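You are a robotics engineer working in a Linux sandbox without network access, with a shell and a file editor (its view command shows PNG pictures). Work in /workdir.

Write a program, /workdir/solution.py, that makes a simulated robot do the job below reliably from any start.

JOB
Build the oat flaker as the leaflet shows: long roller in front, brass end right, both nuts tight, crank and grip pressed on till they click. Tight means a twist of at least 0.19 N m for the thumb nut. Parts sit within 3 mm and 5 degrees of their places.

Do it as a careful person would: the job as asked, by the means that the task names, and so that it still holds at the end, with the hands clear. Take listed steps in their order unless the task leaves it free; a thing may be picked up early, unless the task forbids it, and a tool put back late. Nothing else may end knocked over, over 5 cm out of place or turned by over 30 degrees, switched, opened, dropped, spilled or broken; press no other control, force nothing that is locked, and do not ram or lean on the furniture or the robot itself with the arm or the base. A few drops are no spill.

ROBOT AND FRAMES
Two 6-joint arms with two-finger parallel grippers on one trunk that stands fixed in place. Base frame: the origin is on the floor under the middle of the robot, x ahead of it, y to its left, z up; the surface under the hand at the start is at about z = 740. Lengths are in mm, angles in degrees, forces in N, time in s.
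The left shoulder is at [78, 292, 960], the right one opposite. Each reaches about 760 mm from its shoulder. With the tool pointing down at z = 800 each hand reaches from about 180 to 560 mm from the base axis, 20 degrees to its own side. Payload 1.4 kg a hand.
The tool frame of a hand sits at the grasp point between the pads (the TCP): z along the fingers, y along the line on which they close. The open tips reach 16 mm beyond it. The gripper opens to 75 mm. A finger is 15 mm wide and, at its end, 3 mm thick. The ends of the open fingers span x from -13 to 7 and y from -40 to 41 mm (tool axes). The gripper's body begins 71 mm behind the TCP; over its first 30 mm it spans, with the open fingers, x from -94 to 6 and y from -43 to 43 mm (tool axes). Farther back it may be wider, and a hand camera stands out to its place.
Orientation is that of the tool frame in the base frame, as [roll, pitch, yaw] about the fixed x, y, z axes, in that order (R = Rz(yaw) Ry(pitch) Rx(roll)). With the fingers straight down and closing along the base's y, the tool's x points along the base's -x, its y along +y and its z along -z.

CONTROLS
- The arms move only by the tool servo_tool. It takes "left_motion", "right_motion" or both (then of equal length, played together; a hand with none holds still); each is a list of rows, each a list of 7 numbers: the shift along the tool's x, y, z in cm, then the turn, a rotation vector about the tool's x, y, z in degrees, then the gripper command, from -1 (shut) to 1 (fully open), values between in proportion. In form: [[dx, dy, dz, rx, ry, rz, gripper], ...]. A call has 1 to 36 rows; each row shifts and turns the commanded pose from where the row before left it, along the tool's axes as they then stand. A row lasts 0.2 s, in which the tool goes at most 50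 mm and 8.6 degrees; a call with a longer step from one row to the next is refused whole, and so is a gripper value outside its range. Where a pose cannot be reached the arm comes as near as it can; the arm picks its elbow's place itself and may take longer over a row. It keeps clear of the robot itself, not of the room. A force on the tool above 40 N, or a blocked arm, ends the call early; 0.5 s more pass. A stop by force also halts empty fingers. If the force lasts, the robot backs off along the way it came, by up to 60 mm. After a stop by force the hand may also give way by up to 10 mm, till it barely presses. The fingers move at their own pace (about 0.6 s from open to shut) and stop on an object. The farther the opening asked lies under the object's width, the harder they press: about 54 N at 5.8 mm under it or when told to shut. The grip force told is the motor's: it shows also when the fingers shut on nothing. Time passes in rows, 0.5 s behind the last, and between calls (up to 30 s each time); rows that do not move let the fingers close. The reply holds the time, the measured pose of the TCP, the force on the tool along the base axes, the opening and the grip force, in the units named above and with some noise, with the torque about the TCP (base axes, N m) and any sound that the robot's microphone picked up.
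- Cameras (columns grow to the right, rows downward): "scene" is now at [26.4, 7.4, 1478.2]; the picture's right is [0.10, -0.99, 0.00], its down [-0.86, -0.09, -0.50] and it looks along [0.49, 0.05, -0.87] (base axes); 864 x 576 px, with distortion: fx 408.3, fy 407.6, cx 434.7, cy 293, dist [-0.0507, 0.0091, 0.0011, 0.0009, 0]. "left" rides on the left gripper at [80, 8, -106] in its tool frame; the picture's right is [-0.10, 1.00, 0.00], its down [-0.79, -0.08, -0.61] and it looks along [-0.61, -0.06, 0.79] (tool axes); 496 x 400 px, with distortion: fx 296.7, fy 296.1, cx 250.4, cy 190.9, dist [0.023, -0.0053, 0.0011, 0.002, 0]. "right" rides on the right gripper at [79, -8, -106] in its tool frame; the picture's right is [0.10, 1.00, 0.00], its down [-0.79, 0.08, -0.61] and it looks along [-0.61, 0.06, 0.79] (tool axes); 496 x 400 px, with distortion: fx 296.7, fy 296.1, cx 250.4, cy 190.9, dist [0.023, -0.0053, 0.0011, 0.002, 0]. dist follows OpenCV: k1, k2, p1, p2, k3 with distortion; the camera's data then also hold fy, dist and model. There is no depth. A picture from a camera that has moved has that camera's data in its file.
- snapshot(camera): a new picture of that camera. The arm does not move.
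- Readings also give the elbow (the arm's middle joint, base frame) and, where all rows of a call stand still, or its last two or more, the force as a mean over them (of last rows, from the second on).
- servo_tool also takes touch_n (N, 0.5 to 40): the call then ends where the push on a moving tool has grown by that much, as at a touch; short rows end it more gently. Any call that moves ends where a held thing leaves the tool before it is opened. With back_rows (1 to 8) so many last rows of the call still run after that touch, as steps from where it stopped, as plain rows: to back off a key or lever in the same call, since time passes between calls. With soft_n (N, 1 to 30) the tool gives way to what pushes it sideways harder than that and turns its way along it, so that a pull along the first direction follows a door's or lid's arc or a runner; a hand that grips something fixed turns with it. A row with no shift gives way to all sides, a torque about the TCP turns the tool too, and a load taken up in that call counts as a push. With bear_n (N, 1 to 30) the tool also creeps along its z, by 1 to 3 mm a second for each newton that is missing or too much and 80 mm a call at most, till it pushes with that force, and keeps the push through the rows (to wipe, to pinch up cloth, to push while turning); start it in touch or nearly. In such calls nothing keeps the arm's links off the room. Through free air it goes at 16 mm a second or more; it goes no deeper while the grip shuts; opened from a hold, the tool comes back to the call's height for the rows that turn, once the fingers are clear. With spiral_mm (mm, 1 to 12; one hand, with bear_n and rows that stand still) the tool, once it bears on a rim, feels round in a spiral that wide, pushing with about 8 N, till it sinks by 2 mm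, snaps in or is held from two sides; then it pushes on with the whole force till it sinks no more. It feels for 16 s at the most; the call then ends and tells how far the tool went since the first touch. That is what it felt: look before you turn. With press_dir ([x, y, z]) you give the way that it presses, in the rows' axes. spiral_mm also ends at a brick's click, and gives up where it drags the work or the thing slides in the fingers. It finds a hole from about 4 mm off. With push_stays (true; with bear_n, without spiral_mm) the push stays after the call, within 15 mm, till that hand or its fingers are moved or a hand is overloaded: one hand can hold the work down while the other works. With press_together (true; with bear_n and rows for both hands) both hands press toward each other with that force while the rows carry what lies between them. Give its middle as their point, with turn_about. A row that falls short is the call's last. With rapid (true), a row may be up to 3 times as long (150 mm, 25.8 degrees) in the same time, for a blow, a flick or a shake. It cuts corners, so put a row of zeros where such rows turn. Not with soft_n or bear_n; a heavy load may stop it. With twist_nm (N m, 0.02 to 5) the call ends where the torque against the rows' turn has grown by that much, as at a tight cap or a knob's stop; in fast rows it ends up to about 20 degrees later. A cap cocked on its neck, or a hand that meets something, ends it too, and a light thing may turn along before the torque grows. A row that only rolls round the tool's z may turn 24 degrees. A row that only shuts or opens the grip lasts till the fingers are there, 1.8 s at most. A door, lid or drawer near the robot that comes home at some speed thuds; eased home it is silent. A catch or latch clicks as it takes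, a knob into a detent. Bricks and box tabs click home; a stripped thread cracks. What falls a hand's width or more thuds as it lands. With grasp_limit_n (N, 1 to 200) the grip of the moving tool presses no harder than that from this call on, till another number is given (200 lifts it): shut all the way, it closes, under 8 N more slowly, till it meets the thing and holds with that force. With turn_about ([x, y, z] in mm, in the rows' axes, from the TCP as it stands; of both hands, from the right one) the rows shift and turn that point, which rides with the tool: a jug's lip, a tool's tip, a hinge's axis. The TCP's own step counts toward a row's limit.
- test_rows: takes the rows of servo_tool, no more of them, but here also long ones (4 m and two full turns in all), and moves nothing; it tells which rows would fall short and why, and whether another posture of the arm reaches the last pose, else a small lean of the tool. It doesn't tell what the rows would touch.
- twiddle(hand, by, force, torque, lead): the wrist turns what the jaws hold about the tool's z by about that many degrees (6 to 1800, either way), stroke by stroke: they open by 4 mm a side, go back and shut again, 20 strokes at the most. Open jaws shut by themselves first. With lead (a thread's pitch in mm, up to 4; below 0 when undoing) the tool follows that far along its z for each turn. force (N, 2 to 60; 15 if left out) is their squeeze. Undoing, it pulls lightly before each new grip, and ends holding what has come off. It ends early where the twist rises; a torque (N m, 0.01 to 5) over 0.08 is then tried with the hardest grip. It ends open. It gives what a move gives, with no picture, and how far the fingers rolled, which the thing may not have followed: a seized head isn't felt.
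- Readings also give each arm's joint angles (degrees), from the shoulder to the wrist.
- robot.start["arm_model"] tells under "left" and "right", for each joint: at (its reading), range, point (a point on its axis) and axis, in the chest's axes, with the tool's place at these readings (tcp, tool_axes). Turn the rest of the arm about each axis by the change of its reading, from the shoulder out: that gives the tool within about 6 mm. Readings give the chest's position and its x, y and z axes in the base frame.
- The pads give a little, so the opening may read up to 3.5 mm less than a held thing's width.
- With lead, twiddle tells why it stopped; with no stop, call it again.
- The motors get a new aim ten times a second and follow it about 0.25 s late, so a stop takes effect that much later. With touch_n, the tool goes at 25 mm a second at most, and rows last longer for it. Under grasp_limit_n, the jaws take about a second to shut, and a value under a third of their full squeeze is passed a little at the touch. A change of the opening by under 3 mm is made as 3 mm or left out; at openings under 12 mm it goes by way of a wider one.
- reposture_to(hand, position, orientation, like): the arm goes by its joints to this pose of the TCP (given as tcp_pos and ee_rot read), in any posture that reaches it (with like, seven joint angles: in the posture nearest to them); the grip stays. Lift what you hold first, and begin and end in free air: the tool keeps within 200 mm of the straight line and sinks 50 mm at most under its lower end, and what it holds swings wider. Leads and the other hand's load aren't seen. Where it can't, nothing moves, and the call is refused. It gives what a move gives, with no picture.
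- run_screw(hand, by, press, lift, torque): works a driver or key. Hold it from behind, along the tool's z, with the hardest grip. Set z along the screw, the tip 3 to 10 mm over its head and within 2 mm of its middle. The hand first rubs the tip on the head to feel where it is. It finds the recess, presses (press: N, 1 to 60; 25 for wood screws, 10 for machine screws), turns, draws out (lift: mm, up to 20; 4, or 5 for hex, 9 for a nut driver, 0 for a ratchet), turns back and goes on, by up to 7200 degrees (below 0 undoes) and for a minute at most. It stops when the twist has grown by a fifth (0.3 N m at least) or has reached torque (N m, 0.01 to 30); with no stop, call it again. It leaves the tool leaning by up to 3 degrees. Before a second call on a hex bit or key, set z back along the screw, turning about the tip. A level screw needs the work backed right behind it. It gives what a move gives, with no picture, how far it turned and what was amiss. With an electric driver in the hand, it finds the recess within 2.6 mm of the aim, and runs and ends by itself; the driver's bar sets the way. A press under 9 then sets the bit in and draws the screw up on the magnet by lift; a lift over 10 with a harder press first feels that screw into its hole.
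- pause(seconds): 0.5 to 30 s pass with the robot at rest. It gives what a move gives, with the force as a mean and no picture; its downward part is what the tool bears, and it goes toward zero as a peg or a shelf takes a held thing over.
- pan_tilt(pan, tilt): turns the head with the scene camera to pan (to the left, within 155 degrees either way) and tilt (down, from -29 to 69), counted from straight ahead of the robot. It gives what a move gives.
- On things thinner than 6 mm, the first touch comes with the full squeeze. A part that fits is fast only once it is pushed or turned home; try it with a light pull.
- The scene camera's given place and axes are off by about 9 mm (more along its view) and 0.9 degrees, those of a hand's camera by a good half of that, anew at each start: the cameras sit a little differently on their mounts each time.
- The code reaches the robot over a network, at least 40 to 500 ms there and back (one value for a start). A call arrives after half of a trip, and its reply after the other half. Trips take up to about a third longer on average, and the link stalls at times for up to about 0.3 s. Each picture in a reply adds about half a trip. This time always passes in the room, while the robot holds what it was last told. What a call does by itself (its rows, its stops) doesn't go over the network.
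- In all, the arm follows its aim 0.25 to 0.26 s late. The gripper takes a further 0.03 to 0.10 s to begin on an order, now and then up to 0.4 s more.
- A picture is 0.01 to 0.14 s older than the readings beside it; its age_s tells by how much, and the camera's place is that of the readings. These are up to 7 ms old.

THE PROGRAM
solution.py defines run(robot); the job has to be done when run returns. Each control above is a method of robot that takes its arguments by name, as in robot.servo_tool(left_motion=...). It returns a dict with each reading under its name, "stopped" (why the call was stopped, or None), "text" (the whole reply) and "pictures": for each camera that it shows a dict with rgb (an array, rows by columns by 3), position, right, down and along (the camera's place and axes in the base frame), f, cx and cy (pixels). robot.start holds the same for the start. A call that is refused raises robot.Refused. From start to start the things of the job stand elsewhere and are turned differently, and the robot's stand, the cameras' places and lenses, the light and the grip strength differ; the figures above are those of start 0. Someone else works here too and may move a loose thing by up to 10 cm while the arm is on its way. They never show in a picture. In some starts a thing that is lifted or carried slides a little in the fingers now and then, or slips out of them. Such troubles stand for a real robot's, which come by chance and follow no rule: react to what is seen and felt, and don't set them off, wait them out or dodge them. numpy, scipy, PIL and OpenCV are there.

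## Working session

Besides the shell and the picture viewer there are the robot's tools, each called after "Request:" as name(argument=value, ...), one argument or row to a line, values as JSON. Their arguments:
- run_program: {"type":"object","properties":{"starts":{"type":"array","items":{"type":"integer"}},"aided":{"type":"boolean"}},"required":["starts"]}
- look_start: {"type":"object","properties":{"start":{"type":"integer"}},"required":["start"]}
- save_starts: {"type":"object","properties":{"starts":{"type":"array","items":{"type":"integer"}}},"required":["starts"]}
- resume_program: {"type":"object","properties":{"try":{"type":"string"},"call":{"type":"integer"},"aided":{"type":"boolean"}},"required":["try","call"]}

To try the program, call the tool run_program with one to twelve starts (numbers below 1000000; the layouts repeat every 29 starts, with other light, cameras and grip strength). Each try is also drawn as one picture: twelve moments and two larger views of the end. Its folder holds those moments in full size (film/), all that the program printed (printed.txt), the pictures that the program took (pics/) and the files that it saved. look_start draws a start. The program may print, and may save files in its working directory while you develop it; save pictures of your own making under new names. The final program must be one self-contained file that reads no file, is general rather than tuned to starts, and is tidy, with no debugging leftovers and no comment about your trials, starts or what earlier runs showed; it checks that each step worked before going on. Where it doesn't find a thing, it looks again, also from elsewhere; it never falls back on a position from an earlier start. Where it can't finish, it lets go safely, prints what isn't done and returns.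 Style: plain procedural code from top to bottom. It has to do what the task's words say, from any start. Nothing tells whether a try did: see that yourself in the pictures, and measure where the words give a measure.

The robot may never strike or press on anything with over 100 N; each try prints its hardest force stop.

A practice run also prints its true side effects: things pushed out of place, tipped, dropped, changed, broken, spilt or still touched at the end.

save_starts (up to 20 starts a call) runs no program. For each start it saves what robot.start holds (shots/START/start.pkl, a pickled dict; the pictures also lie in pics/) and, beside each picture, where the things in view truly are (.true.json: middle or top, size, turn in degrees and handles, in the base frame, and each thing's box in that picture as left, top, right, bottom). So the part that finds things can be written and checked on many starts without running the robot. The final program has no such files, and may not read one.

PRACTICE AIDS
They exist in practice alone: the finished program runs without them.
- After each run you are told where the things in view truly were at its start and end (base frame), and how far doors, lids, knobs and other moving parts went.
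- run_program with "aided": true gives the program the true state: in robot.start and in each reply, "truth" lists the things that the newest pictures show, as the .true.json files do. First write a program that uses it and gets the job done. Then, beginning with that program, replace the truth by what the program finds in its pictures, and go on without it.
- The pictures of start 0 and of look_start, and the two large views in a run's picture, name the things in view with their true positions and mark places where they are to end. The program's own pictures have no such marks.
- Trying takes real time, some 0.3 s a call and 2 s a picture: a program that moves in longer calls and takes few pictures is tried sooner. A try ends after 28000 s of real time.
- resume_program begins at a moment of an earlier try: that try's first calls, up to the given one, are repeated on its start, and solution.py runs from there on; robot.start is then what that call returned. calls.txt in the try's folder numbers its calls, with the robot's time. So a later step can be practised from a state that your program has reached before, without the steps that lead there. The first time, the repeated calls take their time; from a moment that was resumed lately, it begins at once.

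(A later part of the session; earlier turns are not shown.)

```bash
cd /workdir && ls -la . src dev runs && wc -l src/*.py
```

```text
.:
total 52
drwxr-xr-x  8 agent agent  4096 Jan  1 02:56 .
drwxr-xr-x 22 root  root   4096 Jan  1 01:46 ..
drwxr-xr-x  2 agent agent  4096 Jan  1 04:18 dev
drwxr-xr-x  2 agent agent  4096 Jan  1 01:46 pics
drwxr-xr-x 14 agent agent  4096 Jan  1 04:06 runs
drwxr-xr-x 34 agent agent  4096 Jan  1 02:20 shots
-rw-r--r--  1 agent agent 11086 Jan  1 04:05 solution.py
drwxr-xr-x  2 agent agent  4096 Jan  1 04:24 src
drwxr-xr-x  3 agent agent  4096 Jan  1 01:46 start0
-rw-r--r--  1 agent agent   493 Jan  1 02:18 tr.py

dev:
total 148
drwxr-xr-x 2 agent agent  4096 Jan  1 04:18 .
drwxr-xr-x 8 agent agent  4096 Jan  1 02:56 ..
-rw-r--r-- 1 agent agent   341 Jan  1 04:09 a5.py
-rw-r--r-- 1 agent agent   464 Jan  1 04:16 base.py
-rw-r--r-- 1 agent agent  1089 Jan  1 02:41 basefit.py
-rw-r--r-- 1 agent agent   745 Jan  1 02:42 basefit2.py
-rw-r--r-- 1 agent agent   700 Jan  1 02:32 crop.py
-rw-r--r-- 1 agent agent  3340 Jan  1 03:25 dims.py
-rw-r--r-- 1 agent agent  3856 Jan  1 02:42 ds.py
-rw-r--r-- 1 agent agent  2865 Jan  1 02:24 e1.py
-rw-r--r-- 1 agent agent  2285 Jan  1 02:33 e2.py
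-rw-r--r-- 1 agent agent  2366 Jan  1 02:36 e3.py
-rw-r--r-- 1 agent agent  4659 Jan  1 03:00 e4.py
-rw-r--r-- 1 agent agent  2167 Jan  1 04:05 e5.py
-rw-r--r-- 1 agent agent  1156 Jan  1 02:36 ehead.py
-rw-r--r-- 1 agent agent  1502 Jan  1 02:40 fing.py
-rw-r--r-- 1 agent agent  3565 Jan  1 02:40 fing2.py
-rw-r--r-- 1 agent agent 11167 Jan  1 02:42 geo.py
-rw-r--r-- 1 agent agent  1918 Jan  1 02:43 kin.py
-rw-r--r-- 1 agent agent  1461 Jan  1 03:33 kin2.py
-rw-r--r-- 1 agent agent   771 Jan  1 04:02 lay.py
-rw-r--r-- 1 agent agent  1097 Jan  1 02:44 lens.py
-rw-r--r-- 1 agent agent  3015 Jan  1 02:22 lib0.py
-rw-r--r-- 1 agent agent   440 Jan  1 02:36 models.py
-rw-r--r-- 1 agent agent   678 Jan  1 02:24 mont.py
-rw-r--r-- 1 agent agent  6249 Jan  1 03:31 off.py
-rw-r--r-- 1 agent agent  1418 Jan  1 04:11 par.pkl
-rw-r--r-- 1 agent agent   729 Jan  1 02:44 pm.py
-rw-r--r-- 1 agent agent  4495 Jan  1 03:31 pm2.py
-rw-r--r-- 1 agent agent   900 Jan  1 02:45 t.py
-rw-r--r-- 1 agent agent  1053 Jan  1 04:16 t1.py
-rw-r--r-- 1 agent agent  3596 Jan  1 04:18 t2.py

runs:
total 56
drwxr-xr-x 14 agent agent 4096 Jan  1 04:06 .
drwxr-xr-x  8 agent agent 4096 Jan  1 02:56 ..
drwxr-xr-x  4 agent agent 4096 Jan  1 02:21 003_start18
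drwxr-xr-x  4 agent agent 4096 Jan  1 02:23 004_start10
drwxr-xr-x  4 agent agent 4096 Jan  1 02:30 005_start10
drwxr-xr-x  4 agent agent 4096 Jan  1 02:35 006_start1
drwxr-xr-x  4 agent agent 4096 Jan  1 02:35 006_start11
drwxr-xr-x  4 agent agent 4096 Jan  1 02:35 006_start24
drwxr-xr-x  4 agent agent 4096 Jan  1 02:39 007_start18
drwxr-xr-x  4 agent agent 4096 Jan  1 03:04 008_start0
drwxr-xr-x  4 agent agent 4096 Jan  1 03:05 008_start2
drwxr-xr-x  4 agent agent 4096 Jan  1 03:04 008_start9
drwxr-xr-x  4 agent agent 4096 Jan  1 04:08 009_start0
drwxr-xr-x  4 agent agent 4096 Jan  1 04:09 009_start24

src:
total 88
drwxr-xr-x 2 agent agent  4096 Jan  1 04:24 .
drwxr-xr-x 8 agent agent  4096 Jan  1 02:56 ..
-rw-r--r-- 1 agent agent  5422 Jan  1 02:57 a_geom.py
-rw-r--r-- 1 agent agent  3344 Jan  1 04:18 b_model.py
-rw-r--r-- 1 agent agent  3491 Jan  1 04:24 c_arm.py
-rw-r--r-- 1 agent agent  7419 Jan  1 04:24 c_parts.py
-rw-r--r-- 1 agent agent  5165 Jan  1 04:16 d_belief.py
-rw-r--r-- 1 agent agent 10729 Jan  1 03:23 e_vision.py
-rw-r--r-- 1 agent agent 10881 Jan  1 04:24 f_find.py
-rw-r--r-- 1 agent agent  8409 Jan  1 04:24 g_move.py
-rw-r--r-- 1 agent agent 10001 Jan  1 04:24 h_plan.py
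  164 src/a_geom.py
   49 src/b_model.py
   72 src/c_arm.py
  104 src/c_parts.py
  136 src/d_belief.py
  220 src/e_vision.py
  207 src/f_find.py
  195 src/g_move.py
  192 src/h_plan.py
 1339 total
```

```bash
cd /workdir && cat src/a_geom.py src/b_model.py src/c_arm.py
```

```text
"""Builds the oat flaker: base, cheeks, bearings, rollers, keepers, deck, nuts, crank, grip, hopper, lid, box.

Lengths are in mm and angles in degrees unless a name says otherwise. Poses are 4x4 matrices.
"""
import itertools

import cv2
import numpy as np
from scipy.spatial import ConvexHull

TABLE = 740.0
HANDS = ("left", "right")
SIDE = {"left": 1, "right": -1}
EYE = np.eye(4)


# ------------------------------------------------------------------ poses

def shift(x=0.0, y=0.0, z=0.0):
    T = np.eye(4)
    T[:3, 3] = x, y, z
    return T


def turn(axis, angle):
    c, s = np.cos(np.radians(angle)), np.sin(np.radians(angle))
    i, j = (axis + 1) % 3, (axis + 2) % 3
    T = np.eye(4)
    T[i, i], T[i, j], T[j, i], T[j, j] = c, -s, s, c
    return T


def inv(T):
    U = np.eye(4)
    U[:3, :3] = T[:3, :3].T
    U[:3, 3] = -T[:3, :3].T @ T[:3, 3]
    return U


def apply(T, P):
    return np.asarray(P, float) @ T[:3, :3].T + T[:3, 3]


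def twist(d):
    """The pose for a shift d[:3] and a rotation vector d[3:] in radians."""
    T = shift(*d[:3])
    T[:3, :3] = cv2.Rodrigues(np.array(d[3:], float))[0]
    return T


def untwist(T):
    R = T[:3, :3]
    w = np.array([R[2, 1] - R[1, 2], R[0, 2] - R[2, 0], R[1, 0] - R[0, 1]]) / 2
    if np.trace(R) < 2.999:
        w = cv2.Rodrigues(R)[0].ravel()
    return np.concatenate([T[:3, 3], w])


def adjoint(T):
    """Carries a small twist from the frame T to the frame that T is given in."""
    x, y, z = T[:3, 3]
    A = np.zeros((6, 6))
    A[:3, :3] = A[3:, 3:] = T[:3, :3]
    A[:3, 3:] = np.array([[0, -z, y], [z, 0, -x], [-y, x, 0]]) @ T[:3, :3]
    return A


def gap(A, B):
    """Distance and angle between two poses."""
    cosine = (np.trace(A[:3, :3].T @ B[:3, :3]) - 1) / 2
    return np.linalg.norm(A[:3, 3] - B[:3, 3]), np.degrees(np.arccos(np.clip(cosine, -1, 1)))


def blend(A, B, share):
    return A @ twist(share * untwist(inv(A) @ B))


def frame(origin, y, z):
    y, z = np.array(y, float) / np.linalg.norm(y), np.array(z, float) / np.linalg.norm(z)
    T = shift(*origin)
    T[:3, :3] = np.array([np.cross(y, z), y, z]).T
    return T


def heading(v):
    return np.degrees(np.arctan2(v[1], v[0]))


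def wrap(angle):
    return (angle + 180) % 360 - 180


def spread(mm, degrees):
    """Standard deviations of a twist from one or three lengths and one or three angles."""
    return np.concatenate([np.ones(3) * mm, np.radians(np.ones(3) * degrees)])


# ------------------------------------------------------------------ shapes

def solid(points, colour=None, smooth=False):
    points = np.array(points, float)
    hull = ConvexHull(points)
    planes, label = np.unique(np.round(hull.equations, 4) + 0.0, axis=0, return_inverse=True)
    normals = planes[label.ravel(), :3]
    edges = []
    for i, triangle in enumerate(hull.simplices):
        for k, j in enumerate(hull.neighbors[i]):
            bend = normals[i] @ normals[j]
            if i < j and bend < 0.9999:
                edges.append((*np.delete(triangle, k), normals[i], normals[j], smooth and bend > 0.8))
    return dict(points=points, planes=planes, edges=edges, faces=(points[hull.simplices], normals), colour=colour)


def box(x, y, z, colour=None):
    """A block; each extent is a pair of limits or a half width."""
    limits = [(-a, a) if np.isscalar(a) else a for a in (x, y, z)]
    return solid(list(itertools.product(*limits)), colour)


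def ring(axis, centre, radius, at, n=20):
    a = np.arange(n) * 2 * np.pi / n
    return np.insert(np.c_[centre[0] + radius * np.cos(a), centre[1] + radius * np.sin(a)], axis, at, axis=1)


def rod(axis, centre, radius, span, colour=None, n=20):
    return solid(np.vstack([ring(axis, centre, radius, at, n) for at in span]), colour, True)


def depth(planes, P):
    """Signed distance (a lower bound outside) from each solid to each point."""
    return (planes[:, :, :3] @ P.T + planes[:, :, 3:]).max(1)


def hull_of(solids, step=4.0):
    """Solids with points along their edges, for telling what touches what."""
    planes = np.zeros((len(solids), max(len(s["planes"]) for s in solids), 4))
    planes[:, :, 3] = -1e6
    wire = []
    for i, s in enumerate(solids):
        planes[i, :len(s["planes"])] = s["planes"]
        for a, b, *_ in s["edges"]:
            a, b = s["points"][a], s["points"][b]
            wire.append(np.linspace(a, b, 2 + int(np.linalg.norm(b - a) / step)))
    wire = np.vstack(wire)
    wire = wire[np.unique(np.round(wire / (step / 3)), axis=0, return_index=True)[1]]
    points = np.vstack([s["points"] for s in solids])
    low, high = points.min(0), points.max(0)
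    return dict(solids=solids, planes=planes, wire=wire, points=points, low=low, high=high,
                mid=(low + high) / 2, radius=np.linalg.norm(points - (low + high) / 2, axis=1).max())


def clearance(a, A, b, B, most):
    """Distance between shape a at pose A and shape b at pose B, as far as it is under `most`."""
    T = inv(A) @ B
    middle = T[:3, :3] @ b["mid"] + T[:3, 3]
    if np.linalg.norm(middle - np.clip(middle, a["low"], a["high"])) > b["radius"] + most:
        return most
    for shape, P in ((a, apply(T, b["wire"])), (b, apply(inv(T), a["wire"]))):
        P = P[((P > shape["low"] - most) & (P < shape["high"] + most)).all(1)]
        if len(P):
            most = min(most, depth(shape["planes"], P).min())
        if most < 0:
            break
    return most


# Each material's colours beside the table's: a tolerance and a line of (log R/G, log B/G, log G) from lit to shaded.
PALETTE = dict(paper=(0.12, (-0.05, 0.1, 0.35), (0.05, -0.05, -0.1), (0.1, -0.1, -1.0)),
               cream=(0.06, (0.02, -0.04, 0.15), (0.08, -0.14, -0.3), (0.12, -0.17, -1.2)),
               steel=(0.09, (-0.06, 0.14, 0.25), (0.03, -0.02, -0.6), (0.2, -0.2, -1.1)),
               wood=(0.1, (0.11, -0.23, 0.12), (0.33, -0.38, -0.65), (0.6, -0.7, -1.6), (0.6, -0.4, -2.3)),
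               green=(0.13, (-0.2, -0.1, -0.45), (-0.42, -0.2, -1.0), (-0.15, -0.15, -2.2)),
               bronze=(0.19, (0.3, -0.3, -0.6), (0.5, -0.55, -1.0), (0.62, -1.05, -1.3), (0.85, -0.6, -2.1), (0.6, 0.0, -2.8)),
               brass=(0.13, (0.08, -0.33, 0.05), (0.3, -0.7, -0.7), (0.42, -1.1, -1.2), (0.4, -0.7, -1.9)),
               brown=(0.13, (0.2, -0.08, -0.7), (0.4, -0.27, -1.1), (0.4, -0.22, -1.8), (0.2, 0.0, -2.6)),
               red=(0.16, (0.42, -0.12, -0.25), (0.8, -0.35, -0.8), (1.1, -0.55, -1.5), (1.1, -0.2, -2.4)))


def model(solids, holes=(), step=2.5):
    """A shape with the edges that show in pictures and coloured points on its faces.

    An edge row holds: point, direction, the normals of both faces, whether it is a facet of a round face, length.
    """
    shape = hull_of(solids, 3.0)
    rows = []
    for s in solids:
        for a, b, first, second, smooth in s["edges"]:
            a, b = s["points"][a], s["points"][b]
            length = np.linalg.norm(b - a)
            n = max(1, round(length / step))
            rows += [[*(a + (b - a) * (k + 0.5) / n), *(b - a) / length, *first, *second, smooth, length / n] for k in range(n)]
    rows = np.array(rows)
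    angle = (np.arange(24)[:, None] + 0.5) * np.pi / 12
    around = rows[:, None, :3] + 0.2 * (np.cos(angle) * rows[:, None, 6:9] + np.sin(angle) * np.cross(rows[:, 3:6], rows[:, 6:9])[:, None])
    deep = depth(shape["planes"], around.reshape(-1, 3))
    inside = (deep.min(0) < 0).reshape(-1, 24)
    colours = np.array([s["colour"] for s in solids])[deep.argmin(0)].reshape(-1, 24)
    mixed = np.array([len(set(c[i])) > 1 for c, i in zip(colours, inside)])
    rows = rows[~inside.all(1) & ((inside.sum(1) != 12) | mixed | (rows[:, 12] > 0))]
    rows = rows[np.sort(np.unique(np.round(rows[:, :3] * 2), axis=0, return_index=True)[1])]
    for axis, centre, radius, at in holes:
        P = ring(axis, centre, radius, at, 12)
        along = (np.roll(P, -1, 0) - np.roll(P, 1, 0)) / radius
        rows = np.vstack([rows, np.c_[P, along, np.zeros((12, 7)), np.full(12, radius / 2)]])
    corners = np.vstack([s["faces"][0] for s in solids])
    normals = np.vstack([s["faces"][1] for s in solids])
    paint = np.concatenate([[list(PALETTE).index(s["colour"])] * len(s["faces"][1]) for s in solids])
    area = np.linalg.norm(np.cross(corners[:, 1] - corners[:, 0], corners[:, 2] - corners[:, 0]), axis=1) / 2
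    picks = np.searchsorted(np.cumsum(area), (np.arange(900) + 0.5) / 900 * area.sum())
    P = np.einsum("ni,nik->nk", np.random.default_rng(0).dirichlet(np.ones(3), 900), corners[picks])
    outer = depth(shape["planes"], P + 0.3 * normals[picks]).min(0) > 0
    return dict(shape, edge=rows, skin=P[outer], normals=normals[picks][outer], paint=paint[picks][outer], patch=area.sum() / 900,
                sights={})


# ------------------------------------------------------------------ the arms

DOWN = turn(1, 180)
UPPER_ARM, FOREARM, WRIST = 264.0, 252.2, 74.0
TOOL = shift(44.0, 0, 166.3)
JOINT_AXES = (2, 1, 1, 1, 0, 2)
LINKS = (None, shift(20), shift(z=UPPER_ARM), shift(z=FOREARM), shift(z=WRIST), EYE)
JOINT_LOW = np.array([-125, -70, 16, -69, -83, -113.0])
JOINT_HIGH = np.array([125, 113, 150, 97, 83, 113.0])
MOUNT = {"right": np.array([[0.0976, -0.7872, -0.6089, 79.5], [0.9952, 0.0772, 0.0597, -7.8],
                            [0.0, -0.6118, 0.791, -105.8], [0, 0, 0, 1]])}
MOUNT["left"] = np.diag([1, -1, 1, 1.0]) @ MOUNT["right"] @ np.diag([-1, 1, 1, 1.0])


def shoulder(hand):
    return shift(60, 300 * SIDE[hand], 960)


def chain(hand, q):
    """The frames of the six joints and of the tool."""
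    frames, T = [], shoulder(hand)
    for link, axis, angle in zip(LINKS, JOINT_AXES, q):
        T = (T if link is None else T @ link) @ turn(axis, angle)
        frames.append(T)
    return frames + [T @ TOOL]


def joints_for(hand, T):
    """Joint angles, elbow up, that bring the tool to T or stretch the arm toward it. T may be an array of poses."""
    x, y, z = (T[..., k, 3] - T[..., k, :3] @ TOOL[:3, 3] - shoulder(hand)[k, 3] for k in range(3))
    yaw = np.arctan2(y, x)
    c, s = np.cos(yaw), np.sin(yaw)
    across = [c * T[..., 1, k] - s * T[..., 0, k] for k in range(3)]
    pitch = np.arctan2(c * T[..., 0, 2] + s * T[..., 1, 2], T[..., 2, 2])
    out, up = np.hypot(x, y) - 20 - WRIST * np.sin(pitch), z - WRIST * np.cos(pitch)
    elbow = np.arccos(np.clip((out ** 2 + up ** 2 - UPPER_ARM ** 2 - FOREARM ** 2) / (2 * UPPER_ARM * FOREARM), -1, 1))
    lift = np.arctan2(out, up) - np.arctan2(FOREARM * np.sin(elbow), UPPER_ARM + FOREARM * np.cos(elbow))
    swing, roll = -np.arcsin(np.clip(across[2], -1, 1)), np.arctan2(across[0], across[1])
    return wrap(np.degrees(np.stack([yaw, lift, elbow, pitch - lift - elbow, swing, roll], -1)))


FINGER_SECTIONS = ((16.0, -5.0, 6.3, 3.0), (0.0, -18.5, 7.2, 5.0), (-13.0, -30.0, 7.8, 7.0),
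                   (-42.0, -62.0, 8.5, 19.0), (-56.0, -94.0, 9.0, 25.0), (-70.0, -94.0, 9.0, 26.0))


def finger_shape(side):
    cuts = [[(x, side * y, z) for x in (back, front) for y in (0, thick)] for z, back, front, thick in FINGER_SECTIONS]
    return hull_of([solid(a + b) for a, b in zip(cuts, cuts[1:])], 3.0)


FINGERS = {side: finger_shape(side) for side in (1, -1)}
PALM = hull_of([box((-95, 9), 46, (-101, -68)), rod(2, (-44, 0), 32, (-200, -101), n=12)], 6.0)
LENS = hull_of([box(17, 17, (-30, 4))], 6.0)
STALK = hull_of([solid([(x + a, y, z + b) for x, z in ((-15, -150), (85, -120)) for a, b in ((0, 0), (3, 12), (1, -6))
                        for y in (-14, 14)])], 6.0)
WRIST_MOTOR = hull_of([rod(0, (0, 0), 34, (-36, 98), n=12)], 8.0)
WRIST_LINK = hull_of([box((-38, 70), 40, (-36, 45))], 8.0)
FOREARM_LINK = hull_of([box((-45, 35), 32, (0, FOREARM))], 12.0)


def finger_shapes(T, width):
    return [(FINGERS[side], T @ shift(y=side * width / 2), 0.0) for side in FINGERS]


def robot_shapes(hand, T, width):
    """The solid parts of a hand and its arm, each with its pose and the berth it is given."""
    frames = chain(hand, joints_for(hand, T))
    return finger_shapes(T, width) + [
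        (PALM, T, 4.0), (LENS, T @ MOUNT[hand], 5.0), (STALK, T, 5.0), (WRIST_LINK, frames[3] @ turn(2, 180), 10.0),
        (WRIST_MOTOR, frames[3] @ shift(z=WRIST) @ turn(2, 180), 10.0), (FOREARM_LINK, frames[2], 10.0)]
```

```bash
cd /workdir && cat src/c_parts.py src/d_belief.py
```

```text
# ------------------------------------------------------------------ the parts
# Each part has the axes of the finished flaker: x to the right, y to the back, z up.

BOTH = (-1, 1)
X, Y, Z = np.eye(3)
ROUGH = 2.0


def span(side, a, b):
    return sorted((side * a, side * b))


def walls(levels, thick, colour):
    """A square funnel through levels of (height, half length, half width)."""
    found = []
    for pair in zip(levels, levels[1:]):
        for s in BOTH:
            for along in BOTH:
                found.append(solid([((s, u)[::along][0] * (x - d), (s, u)[::along][1] * (y - d), z)
                                    for z, x, y in pair for d in (0, thick) for u in BOTH], colour))
    return found


def resting(shape, down):
    """The pose in which a shape lies on z = 0, over the origin, with about this side down."""
    planes = ConvexHull(shape["points"]).equations
    way = -(planes[:, :3] @ shape["centre"] + planes[:, 3]) / np.maximum(planes[:, :3] @ down, 1e-9)
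    up = -down if shape["spin"] is not None else -planes[way.argmin(), :3]
    T = inv(frame(shape["centre"], np.cross(up, X if abs(up[0]) < 0.7 else Y), up))
    return shift(z=-apply(T, shape["points"])[:, 2].min()) @ T


def flat(width, axis, *centres, fault=0.0):
    """Places where a part can be pinched along an axis. From a fault of ROUGH on, that is only good for moving it."""
    return [(np.array(centre, float), axis, width, fault) for centre in centres]


def around(width, axis, *centres, angles=range(0, 180, 15), fault=0.0):
    """Places where something round can be pinched from all sides."""
    return [pinch for a in angles for pinch in flat(width, apply(turn(axis, a), np.eye(3)[(axis + 2) % 3]), *centres, fault=fault)]


def part(solids, holes=(), centre=None, downs=(-Z,), usual=1, spin=None, twin=None, pinches=(), step=2.5):
    """A part's shape with the sides it can lie on (`downs`, of which the first `usual` are likely),
    the axis it is round about (`spin`) and the axis of a half turn that changes nothing (`twin`)."""
    shape = model(solids, holes, step)
    shape.update(centre=shape["mid"] if centre is None else np.array(centre, float), usual=usual, spin=spin, pinches=pinches,
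                 twins=[EYE] if twin is None else [EYE, turn(twin, 180)])
    spins = [EYE] if spin is None else [turn(spin, a) for a in range(0, 360, 15)]
    return dict(shape, rests=[resting(shape, down) for down in downs], alike=np.array([A @ B for A in shape["twins"] for B in spins]))


def roller(end, **more):
    solids = [rod(0, (0, 0), 18, (-30.8, 30.8), "steel"), *[rod(0, (0, 0), 3.9, span(s, 30.8, 72), "steel") for s in BOTH], *end]
    shape = part(solids, centre=(0, 0, 0), spin=0, pinches=flat(36, Y, (0, 0, 0), (-16, 0, 0), (16, 0, 0)), **more)
    return dict(shape, rests=[shift(z=28), shift(z=18)])


PARTS = dict(
    base=part([box(88.2, 68.8, (0, 12.7), "green"), box(35.6, 68.3, (12.7, 18.7), "wood"),
               *[box(span(s, 54.4, 87.9), 68.3, (12.7, 18.7), "wood") for s in BOTH],
               *[box(span(s, 35.6, 54.4), span(t, 55.3, 68.3), (12.7, 18.7), "wood") for s in BOTH for t in BOTH],
               box(29.5, (51, 60.4), (18.7, 30.1), "wood"), *[rod(2, (45 * s, 0), 2.85, (12.7, 148), "steel") for s in BOTH]],
              centre=(0, 0, 15), pinches=around(6, 2, *[(45 * s, 0, z) for s in BOTH for z in (125, 95)])),
    cheek=part([box(8.9, 55, (0, 75), "wood"), box(8.9, 10.2, (75, 105), "wood"),
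                *[box(8.9, span(s, 27, 55), (75, 105), "wood") for s in BOTH]], [(2, (0, 0), 3.5, 105)],
               downs=(-Z, X, Y, Z), twin=2,
               pinches=flat(18, X, *[(0, y, z) for y in (0, 20, 40) for z in (15, 40, 62)], (0, 0, 90), (0, 41, 90))
               + flat(28, Y, (0, 41, 92), fault=ROUGH) + flat(20.4, Y, (0, 0, 92), fault=ROUGH)),
    bearing=part([box(12.6, 4.3, (0, 7.7), "bronze"), *[box(12.6, span(s, 4.3, 7.83), (0, 30), "bronze") for s in BOTH],
                  *[box(span(s, 9.5, 12.6), span(t, 7.83, 11.05), (0, 30), "bronze") for s in BOTH for t in BOTH]],
                 downs=(-Z, X, Y, Z), twin=2, step=1.5,
                 pinches=flat(25.2, X, (0, 0, 15), (0, 0, 20)) + flat(22.1, Y, (0, 0, 15), fault=ROUGH) + flat(30, Z, (0, 0, 15), fault=ROUGH)),
    short=roller([], twin=2),
    long=roller([rod(0, (0, 0), 3.9, (72, 98), "brass")]),
    keeper=part([box(8.95, 55, (13.3, 25), "brown"), *[box(8.9, span(s, 14.85, 22.45), (0, 13.3), "brown") for s in BOTH]],
                [(2, (0, 0), 3.5, 25)], centre=(0, 0, 17), downs=(-Z, X, Z), twin=2,
                pinches=flat(18, X, *[(0, y, 19) for y in (0, 19, 38, 48)]) + flat(11.7, Z, (0, 0, 19), (0, 38, 19), fault=ROUGH)
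                + around(21, 1, *[(0, y, 19) for y in (0, 35, 47)], angles=(30, 45, 60, 120, 135, 150), fault=2 * ROUGH)),
    deck=part([*[box(span(s, 23.5, 60), 55, (0, 7.7), "green") for s in BOTH], *[box(23.5, span(s, 17.6, 55), (0, 7.7), "green") for s in BOTH]],
              [(2, (45 * s, 0), 3.7, 7.7) for s in BOTH], twin=2,
              pinches=flat(36.5, X, *[(41.75, y, 4.5) for y in (-9, 0, 9)]) + flat(37.4, Y, *[(x, 36.3, 4.5) for x in (-13, 0, 13)])),
    nut=part([rod(2, (0, 0), 12.25, (0, 16), "brass")], downs=(-Z, X), spin=2, step=1.5,
             pinches=flat(24.5, Y, (0, 0, 9)) + flat(16, Z, (0, 0, 8), fault=ROUGH)),
    crank=part([rod(0, (0, 0), 11, (0, 15.4), "red"), box((0, 9.65), 7.25, (-71, -7), "red"), rod(0, (0, -62.7), 3.7, (9.65, 27.8), "steel")],
               [(0, (0, 0), 5.3, 0)], centre=(7, 0, -27), downs=(-Y, Y, -X, X), usual=2,
               pinches=flat(15.4, X, (7.7, 0, 0)) + flat(9.65, X, (4.8, 0, -24), (4.8, 0, -40)) + flat(22, Y, (7.7, 0, 0)) + flat(14.5, Y, (4.8, 0, -30))),
    grip=part([rod(0, (0, 0), 10.6, (0, 47), "brown")], downs=(-X, -Z), usual=2, spin=0, step=2.0, pinches=flat(21.2, Y, (24, 0, 0), (34, 0, 0))),
    hopper=part(walls([(0, 21.2, 16), (6.5, 21.2, 16)], 3, "cream") + walls([(6.5, 24.7, 18.5), (24.1, 24.7, 18.5), (70.1, 48, 43), (88, 48, 43)], 3, "cream"),
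                centre=(0, 0, 53), downs=(-Z, X, Y, Z), twin=2,
                pinches=flat(3, X, *[(46.5, y, 80) for y in (-24, 0, 24)]) + flat(3, Y, *[(x, 41.5, 80) for x in (-28, 0, 28)])
                + flat(49.4, X, (0, 0, 14)) + flat(37, Y, (0, 0, 14))),
    lid=part([box(44.3, 39.3, (0, 7.5), "wood"), box(50, 45, (7.5, 13.2), "wood"), rod(2, (0, 0), 7.6, (13.2, 23.9), "brown"),
              rod(2, (0, 0), 10.9, (23.9, 34), "brown")], centre=(0, 0, 9), twin=2, pinches=around(21.8, 2, (0, 0, 28))),
    box=part([box(35, 50.1, (0, 3.4), "wood"), *walls([(3.4, 35, 50.1), (45, 35, 50.1)], 3.85, "wood"),
              rod(1, (0, 26), 5, (-59.3, -50.1), "brown"), rod(1, (0, 26), 7.7, (-67.8, -59.3), "brown")], centre=(0, -3, 18), downs=(-Z, X, -X),
             pinches=flat(3.85, X, *[(33.1 * s, y, 35) for s in BOTH for y in (-30, 0, 30)]) + flat(3.85, Y, (0, 48.2, 35), (0, -48.2, 40))
             + around(15.4, 1, (0, -63.5, 26))),
    rack=part([box(58.3, 50.2, (0, 5.8), "wood"), *[box(span(s, 45.4, 55.3), y, z, "wood") for s in BOTH for y, z in (
        (50.2, (5.8, 24)), (31.2, (24, 30.6)), ((39.6, 50.2), (24, 30.6)), ((-50.2, -39.6), (24, 30.6)))]], twin=2),
    leaflet=part([solid([(x, y + d, z) for x in (-218, 218) for y, z in ((0, 0), (154, 268)) for d in (0, 3)], "paper")], step=8.0))
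PARTS["leaflet"].update(rests=[shift(y=-77)], yaws=(-130, -50))


# ------------------------------------------------------------------ what is known, and how well
# One Kalman filter holds the errors of both arms, the place of the scene camera and the pose of every thing.
# An arm's errors: six joint offsets, the sag of three joints, twists at the tool and at the foot, and a
# twist that changes as the arm moves.

WANDER = spread(0.6, 0.15)
ARM_SPREAD = np.concatenate([np.radians([0.4, 0.4, 0.3, 1.9, 1.3, 1.9]), np.radians([0.4, 0.3, 0.4]), spread(1.0, 0.25),
                             spread((7.5, 1.5, 1.2), (0.25, 0.4, 0.3)), WANDER])
ARM_USUAL = np.zeros(27)
ARM_USUAL[[1, 3, 17, 19]] = np.radians(0.9), np.radians(-0.5), 1.3, np.radians(-1.0)

arms = {}
things = {}
belief = dict(cov=np.zeros((0, 0)), white={})


def new_block(sd):
    n = len(belief["cov"])
    belief["cov"] = np.pad(belief["cov"], (0, len(sd)))
    belief["cov"][n:, n:] = np.diag(sd ** 2)
    return slice(n, n + len(sd))


def add_thing(name, kind):
    things[name] = dict(kind=kind, parent=None, local=EYE, found=False, placed=False, fell=False, block=new_block(spread(1, 1)))


def true_pose(hand, reading):
    """Where the tool really is for a reading, and how that depends on the arm's errors."""
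    error = arms[hand]["error"]
    q = joints_for(hand, reading)
    frames = chain(hand, q)
    out = np.array([np.cos(np.radians(q[0])), np.sin(np.radians(q[0])), 0]) / 1000
    weight = apply(reading, (-35, 0, -110))
    load = np.array([(weight - frames[j][:3, 3]) @ out for j in (1, 2, 3)]) * (1.6, 1.6, 1.0)
    load[0] += (frames[2][:3, 3] - frames[1][:3, 3]) @ out
    bent = chain(hand, q + np.degrees(error[:6] + np.r_[0, error[6:9] * load, 0, 0]))
    foot = shoulder(hand)
    tool = bent[-1] @ inv(frames[-1]) @ reading @ twist(error[9:15] + error[21:])
    back = inv(tool)
    joints = np.array([adjoint(back @ F)[:, 3 + axis] for F, axis in zip(bent, JOINT_AXES)]).T
    slope = np.hstack([joints, joints[:, 1:4] * load, np.eye(6), adjoint(back @ foot), np.eye(6)])
    return foot @ twist(error[15:21]) @ inv(foot) @ tool, slope


def reading_for(hand, goal):
    reading = goal
    for _ in range(4):
        reading = reading @ inv(true_pose(hand, reading)[0]) @ goal
    return reading


def estimate(name):
    """The pose of a thing or a hand, and how it depends on all that is estimated."""
    slope = np.zeros((6, len(belief["cov"])))
    if name is None:
        return EYE, slope
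    if name in HANDS:
        T, slope[:, arms[name]["block"]] = true_pose(name, arms[name]["reading"])
        return T, slope
    thing = things[name]
    T, slope = estimate(thing["parent"])
    slope = adjoint(inv(thing["local"])) @ slope
    slope[:, thing["block"]] += np.eye(6)
    return T @ thing["local"], slope


def where(name):
    if name is None:
        return EYE
    if name in HANDS:
        return arms[name]["tool"]
    return where(things[name]["parent"]) @ things[name]["local"]


def relative(name, to):
    """The pose of one thing in another's frame, and its slope."""
    (A, slope_a), (B, slope_b) = estimate(to), estimate(name)
    T = inv(A) @ B
    return T, slope_b - adjoint(inv(T)) @ slope_a


def loosen(name, sd, axes=EYE):
    """Adds doubt to a thing's pose; `axes` is the frame of `sd` within the thing."""
    block = things[name]["block"]
    belief["cov"][block, block] += adjoint(axes) @ np.diag(sd ** 2) @ adjoint(axes).T


def put(name, parent, local, sd, axes=EYE):
    """Forgets where a thing was and sets it anew."""
    thing = things[name]
    thing.update(parent=parent, local=local)
    belief["cov"][thing["block"], :] = belief["cov"][:, thing["block"]] = 0
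    loosen(name, sd, axes)


def upright(T, point):
    """The frame at a point within T that has the room's axes."""
    return inv(T) @ shift(*apply(T, point))


def attach(name, parent):
    """Lets a thing ride on another parent from now on."""
    local, slope = relative(name, parent)
    change = np.eye(len(belief["cov"]))
    change[things[name]["block"]] = slope
    belief["cov"] = change @ belief["cov"] @ change.T
    things[name].update(parent=parent, local=local)


def learn(slope, miss, noise):
    """The filter's update for a measurement that misses what was expected by `miss`."""
    cov = belief["cov"]
    gain = np.linalg.solve(slope @ cov @ slope.T + noise, slope @ cov).T
    step = gain @ miss
    cov = cov - gain @ slope @ cov
    belief["cov"] = (cov + cov.T) / 2
    for hand, arm in arms.items():
        arm["error"] = arm["error"] + step[arm["block"]]
        arm["tool"] = true_pose(hand, arm["reading"])[0]
    for thing in things.values():
        thing["local"] = thing["local"] @ twist(step[thing["block"]])


def note_reading(hand, reading):
    arm = arms[hand]
    kept = np.exp(-np.abs(joints_for(hand, reading) - joints_for(hand, arm["reading"])).max() / 40)
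    wander = slice(arm["block"].stop - 6, arm["block"].stop)
    arm["error"][-6:] *= kept
    belief["cov"][wander, :] *= kept
    belief["cov"][:, wander] *= kept
    belief["cov"][wander, wander] += (1 - kept ** 2) * np.diag(WANDER ** 2)
    arm["reading"] = reading
    arm["tool"] = true_pose(hand, reading)[0]
```

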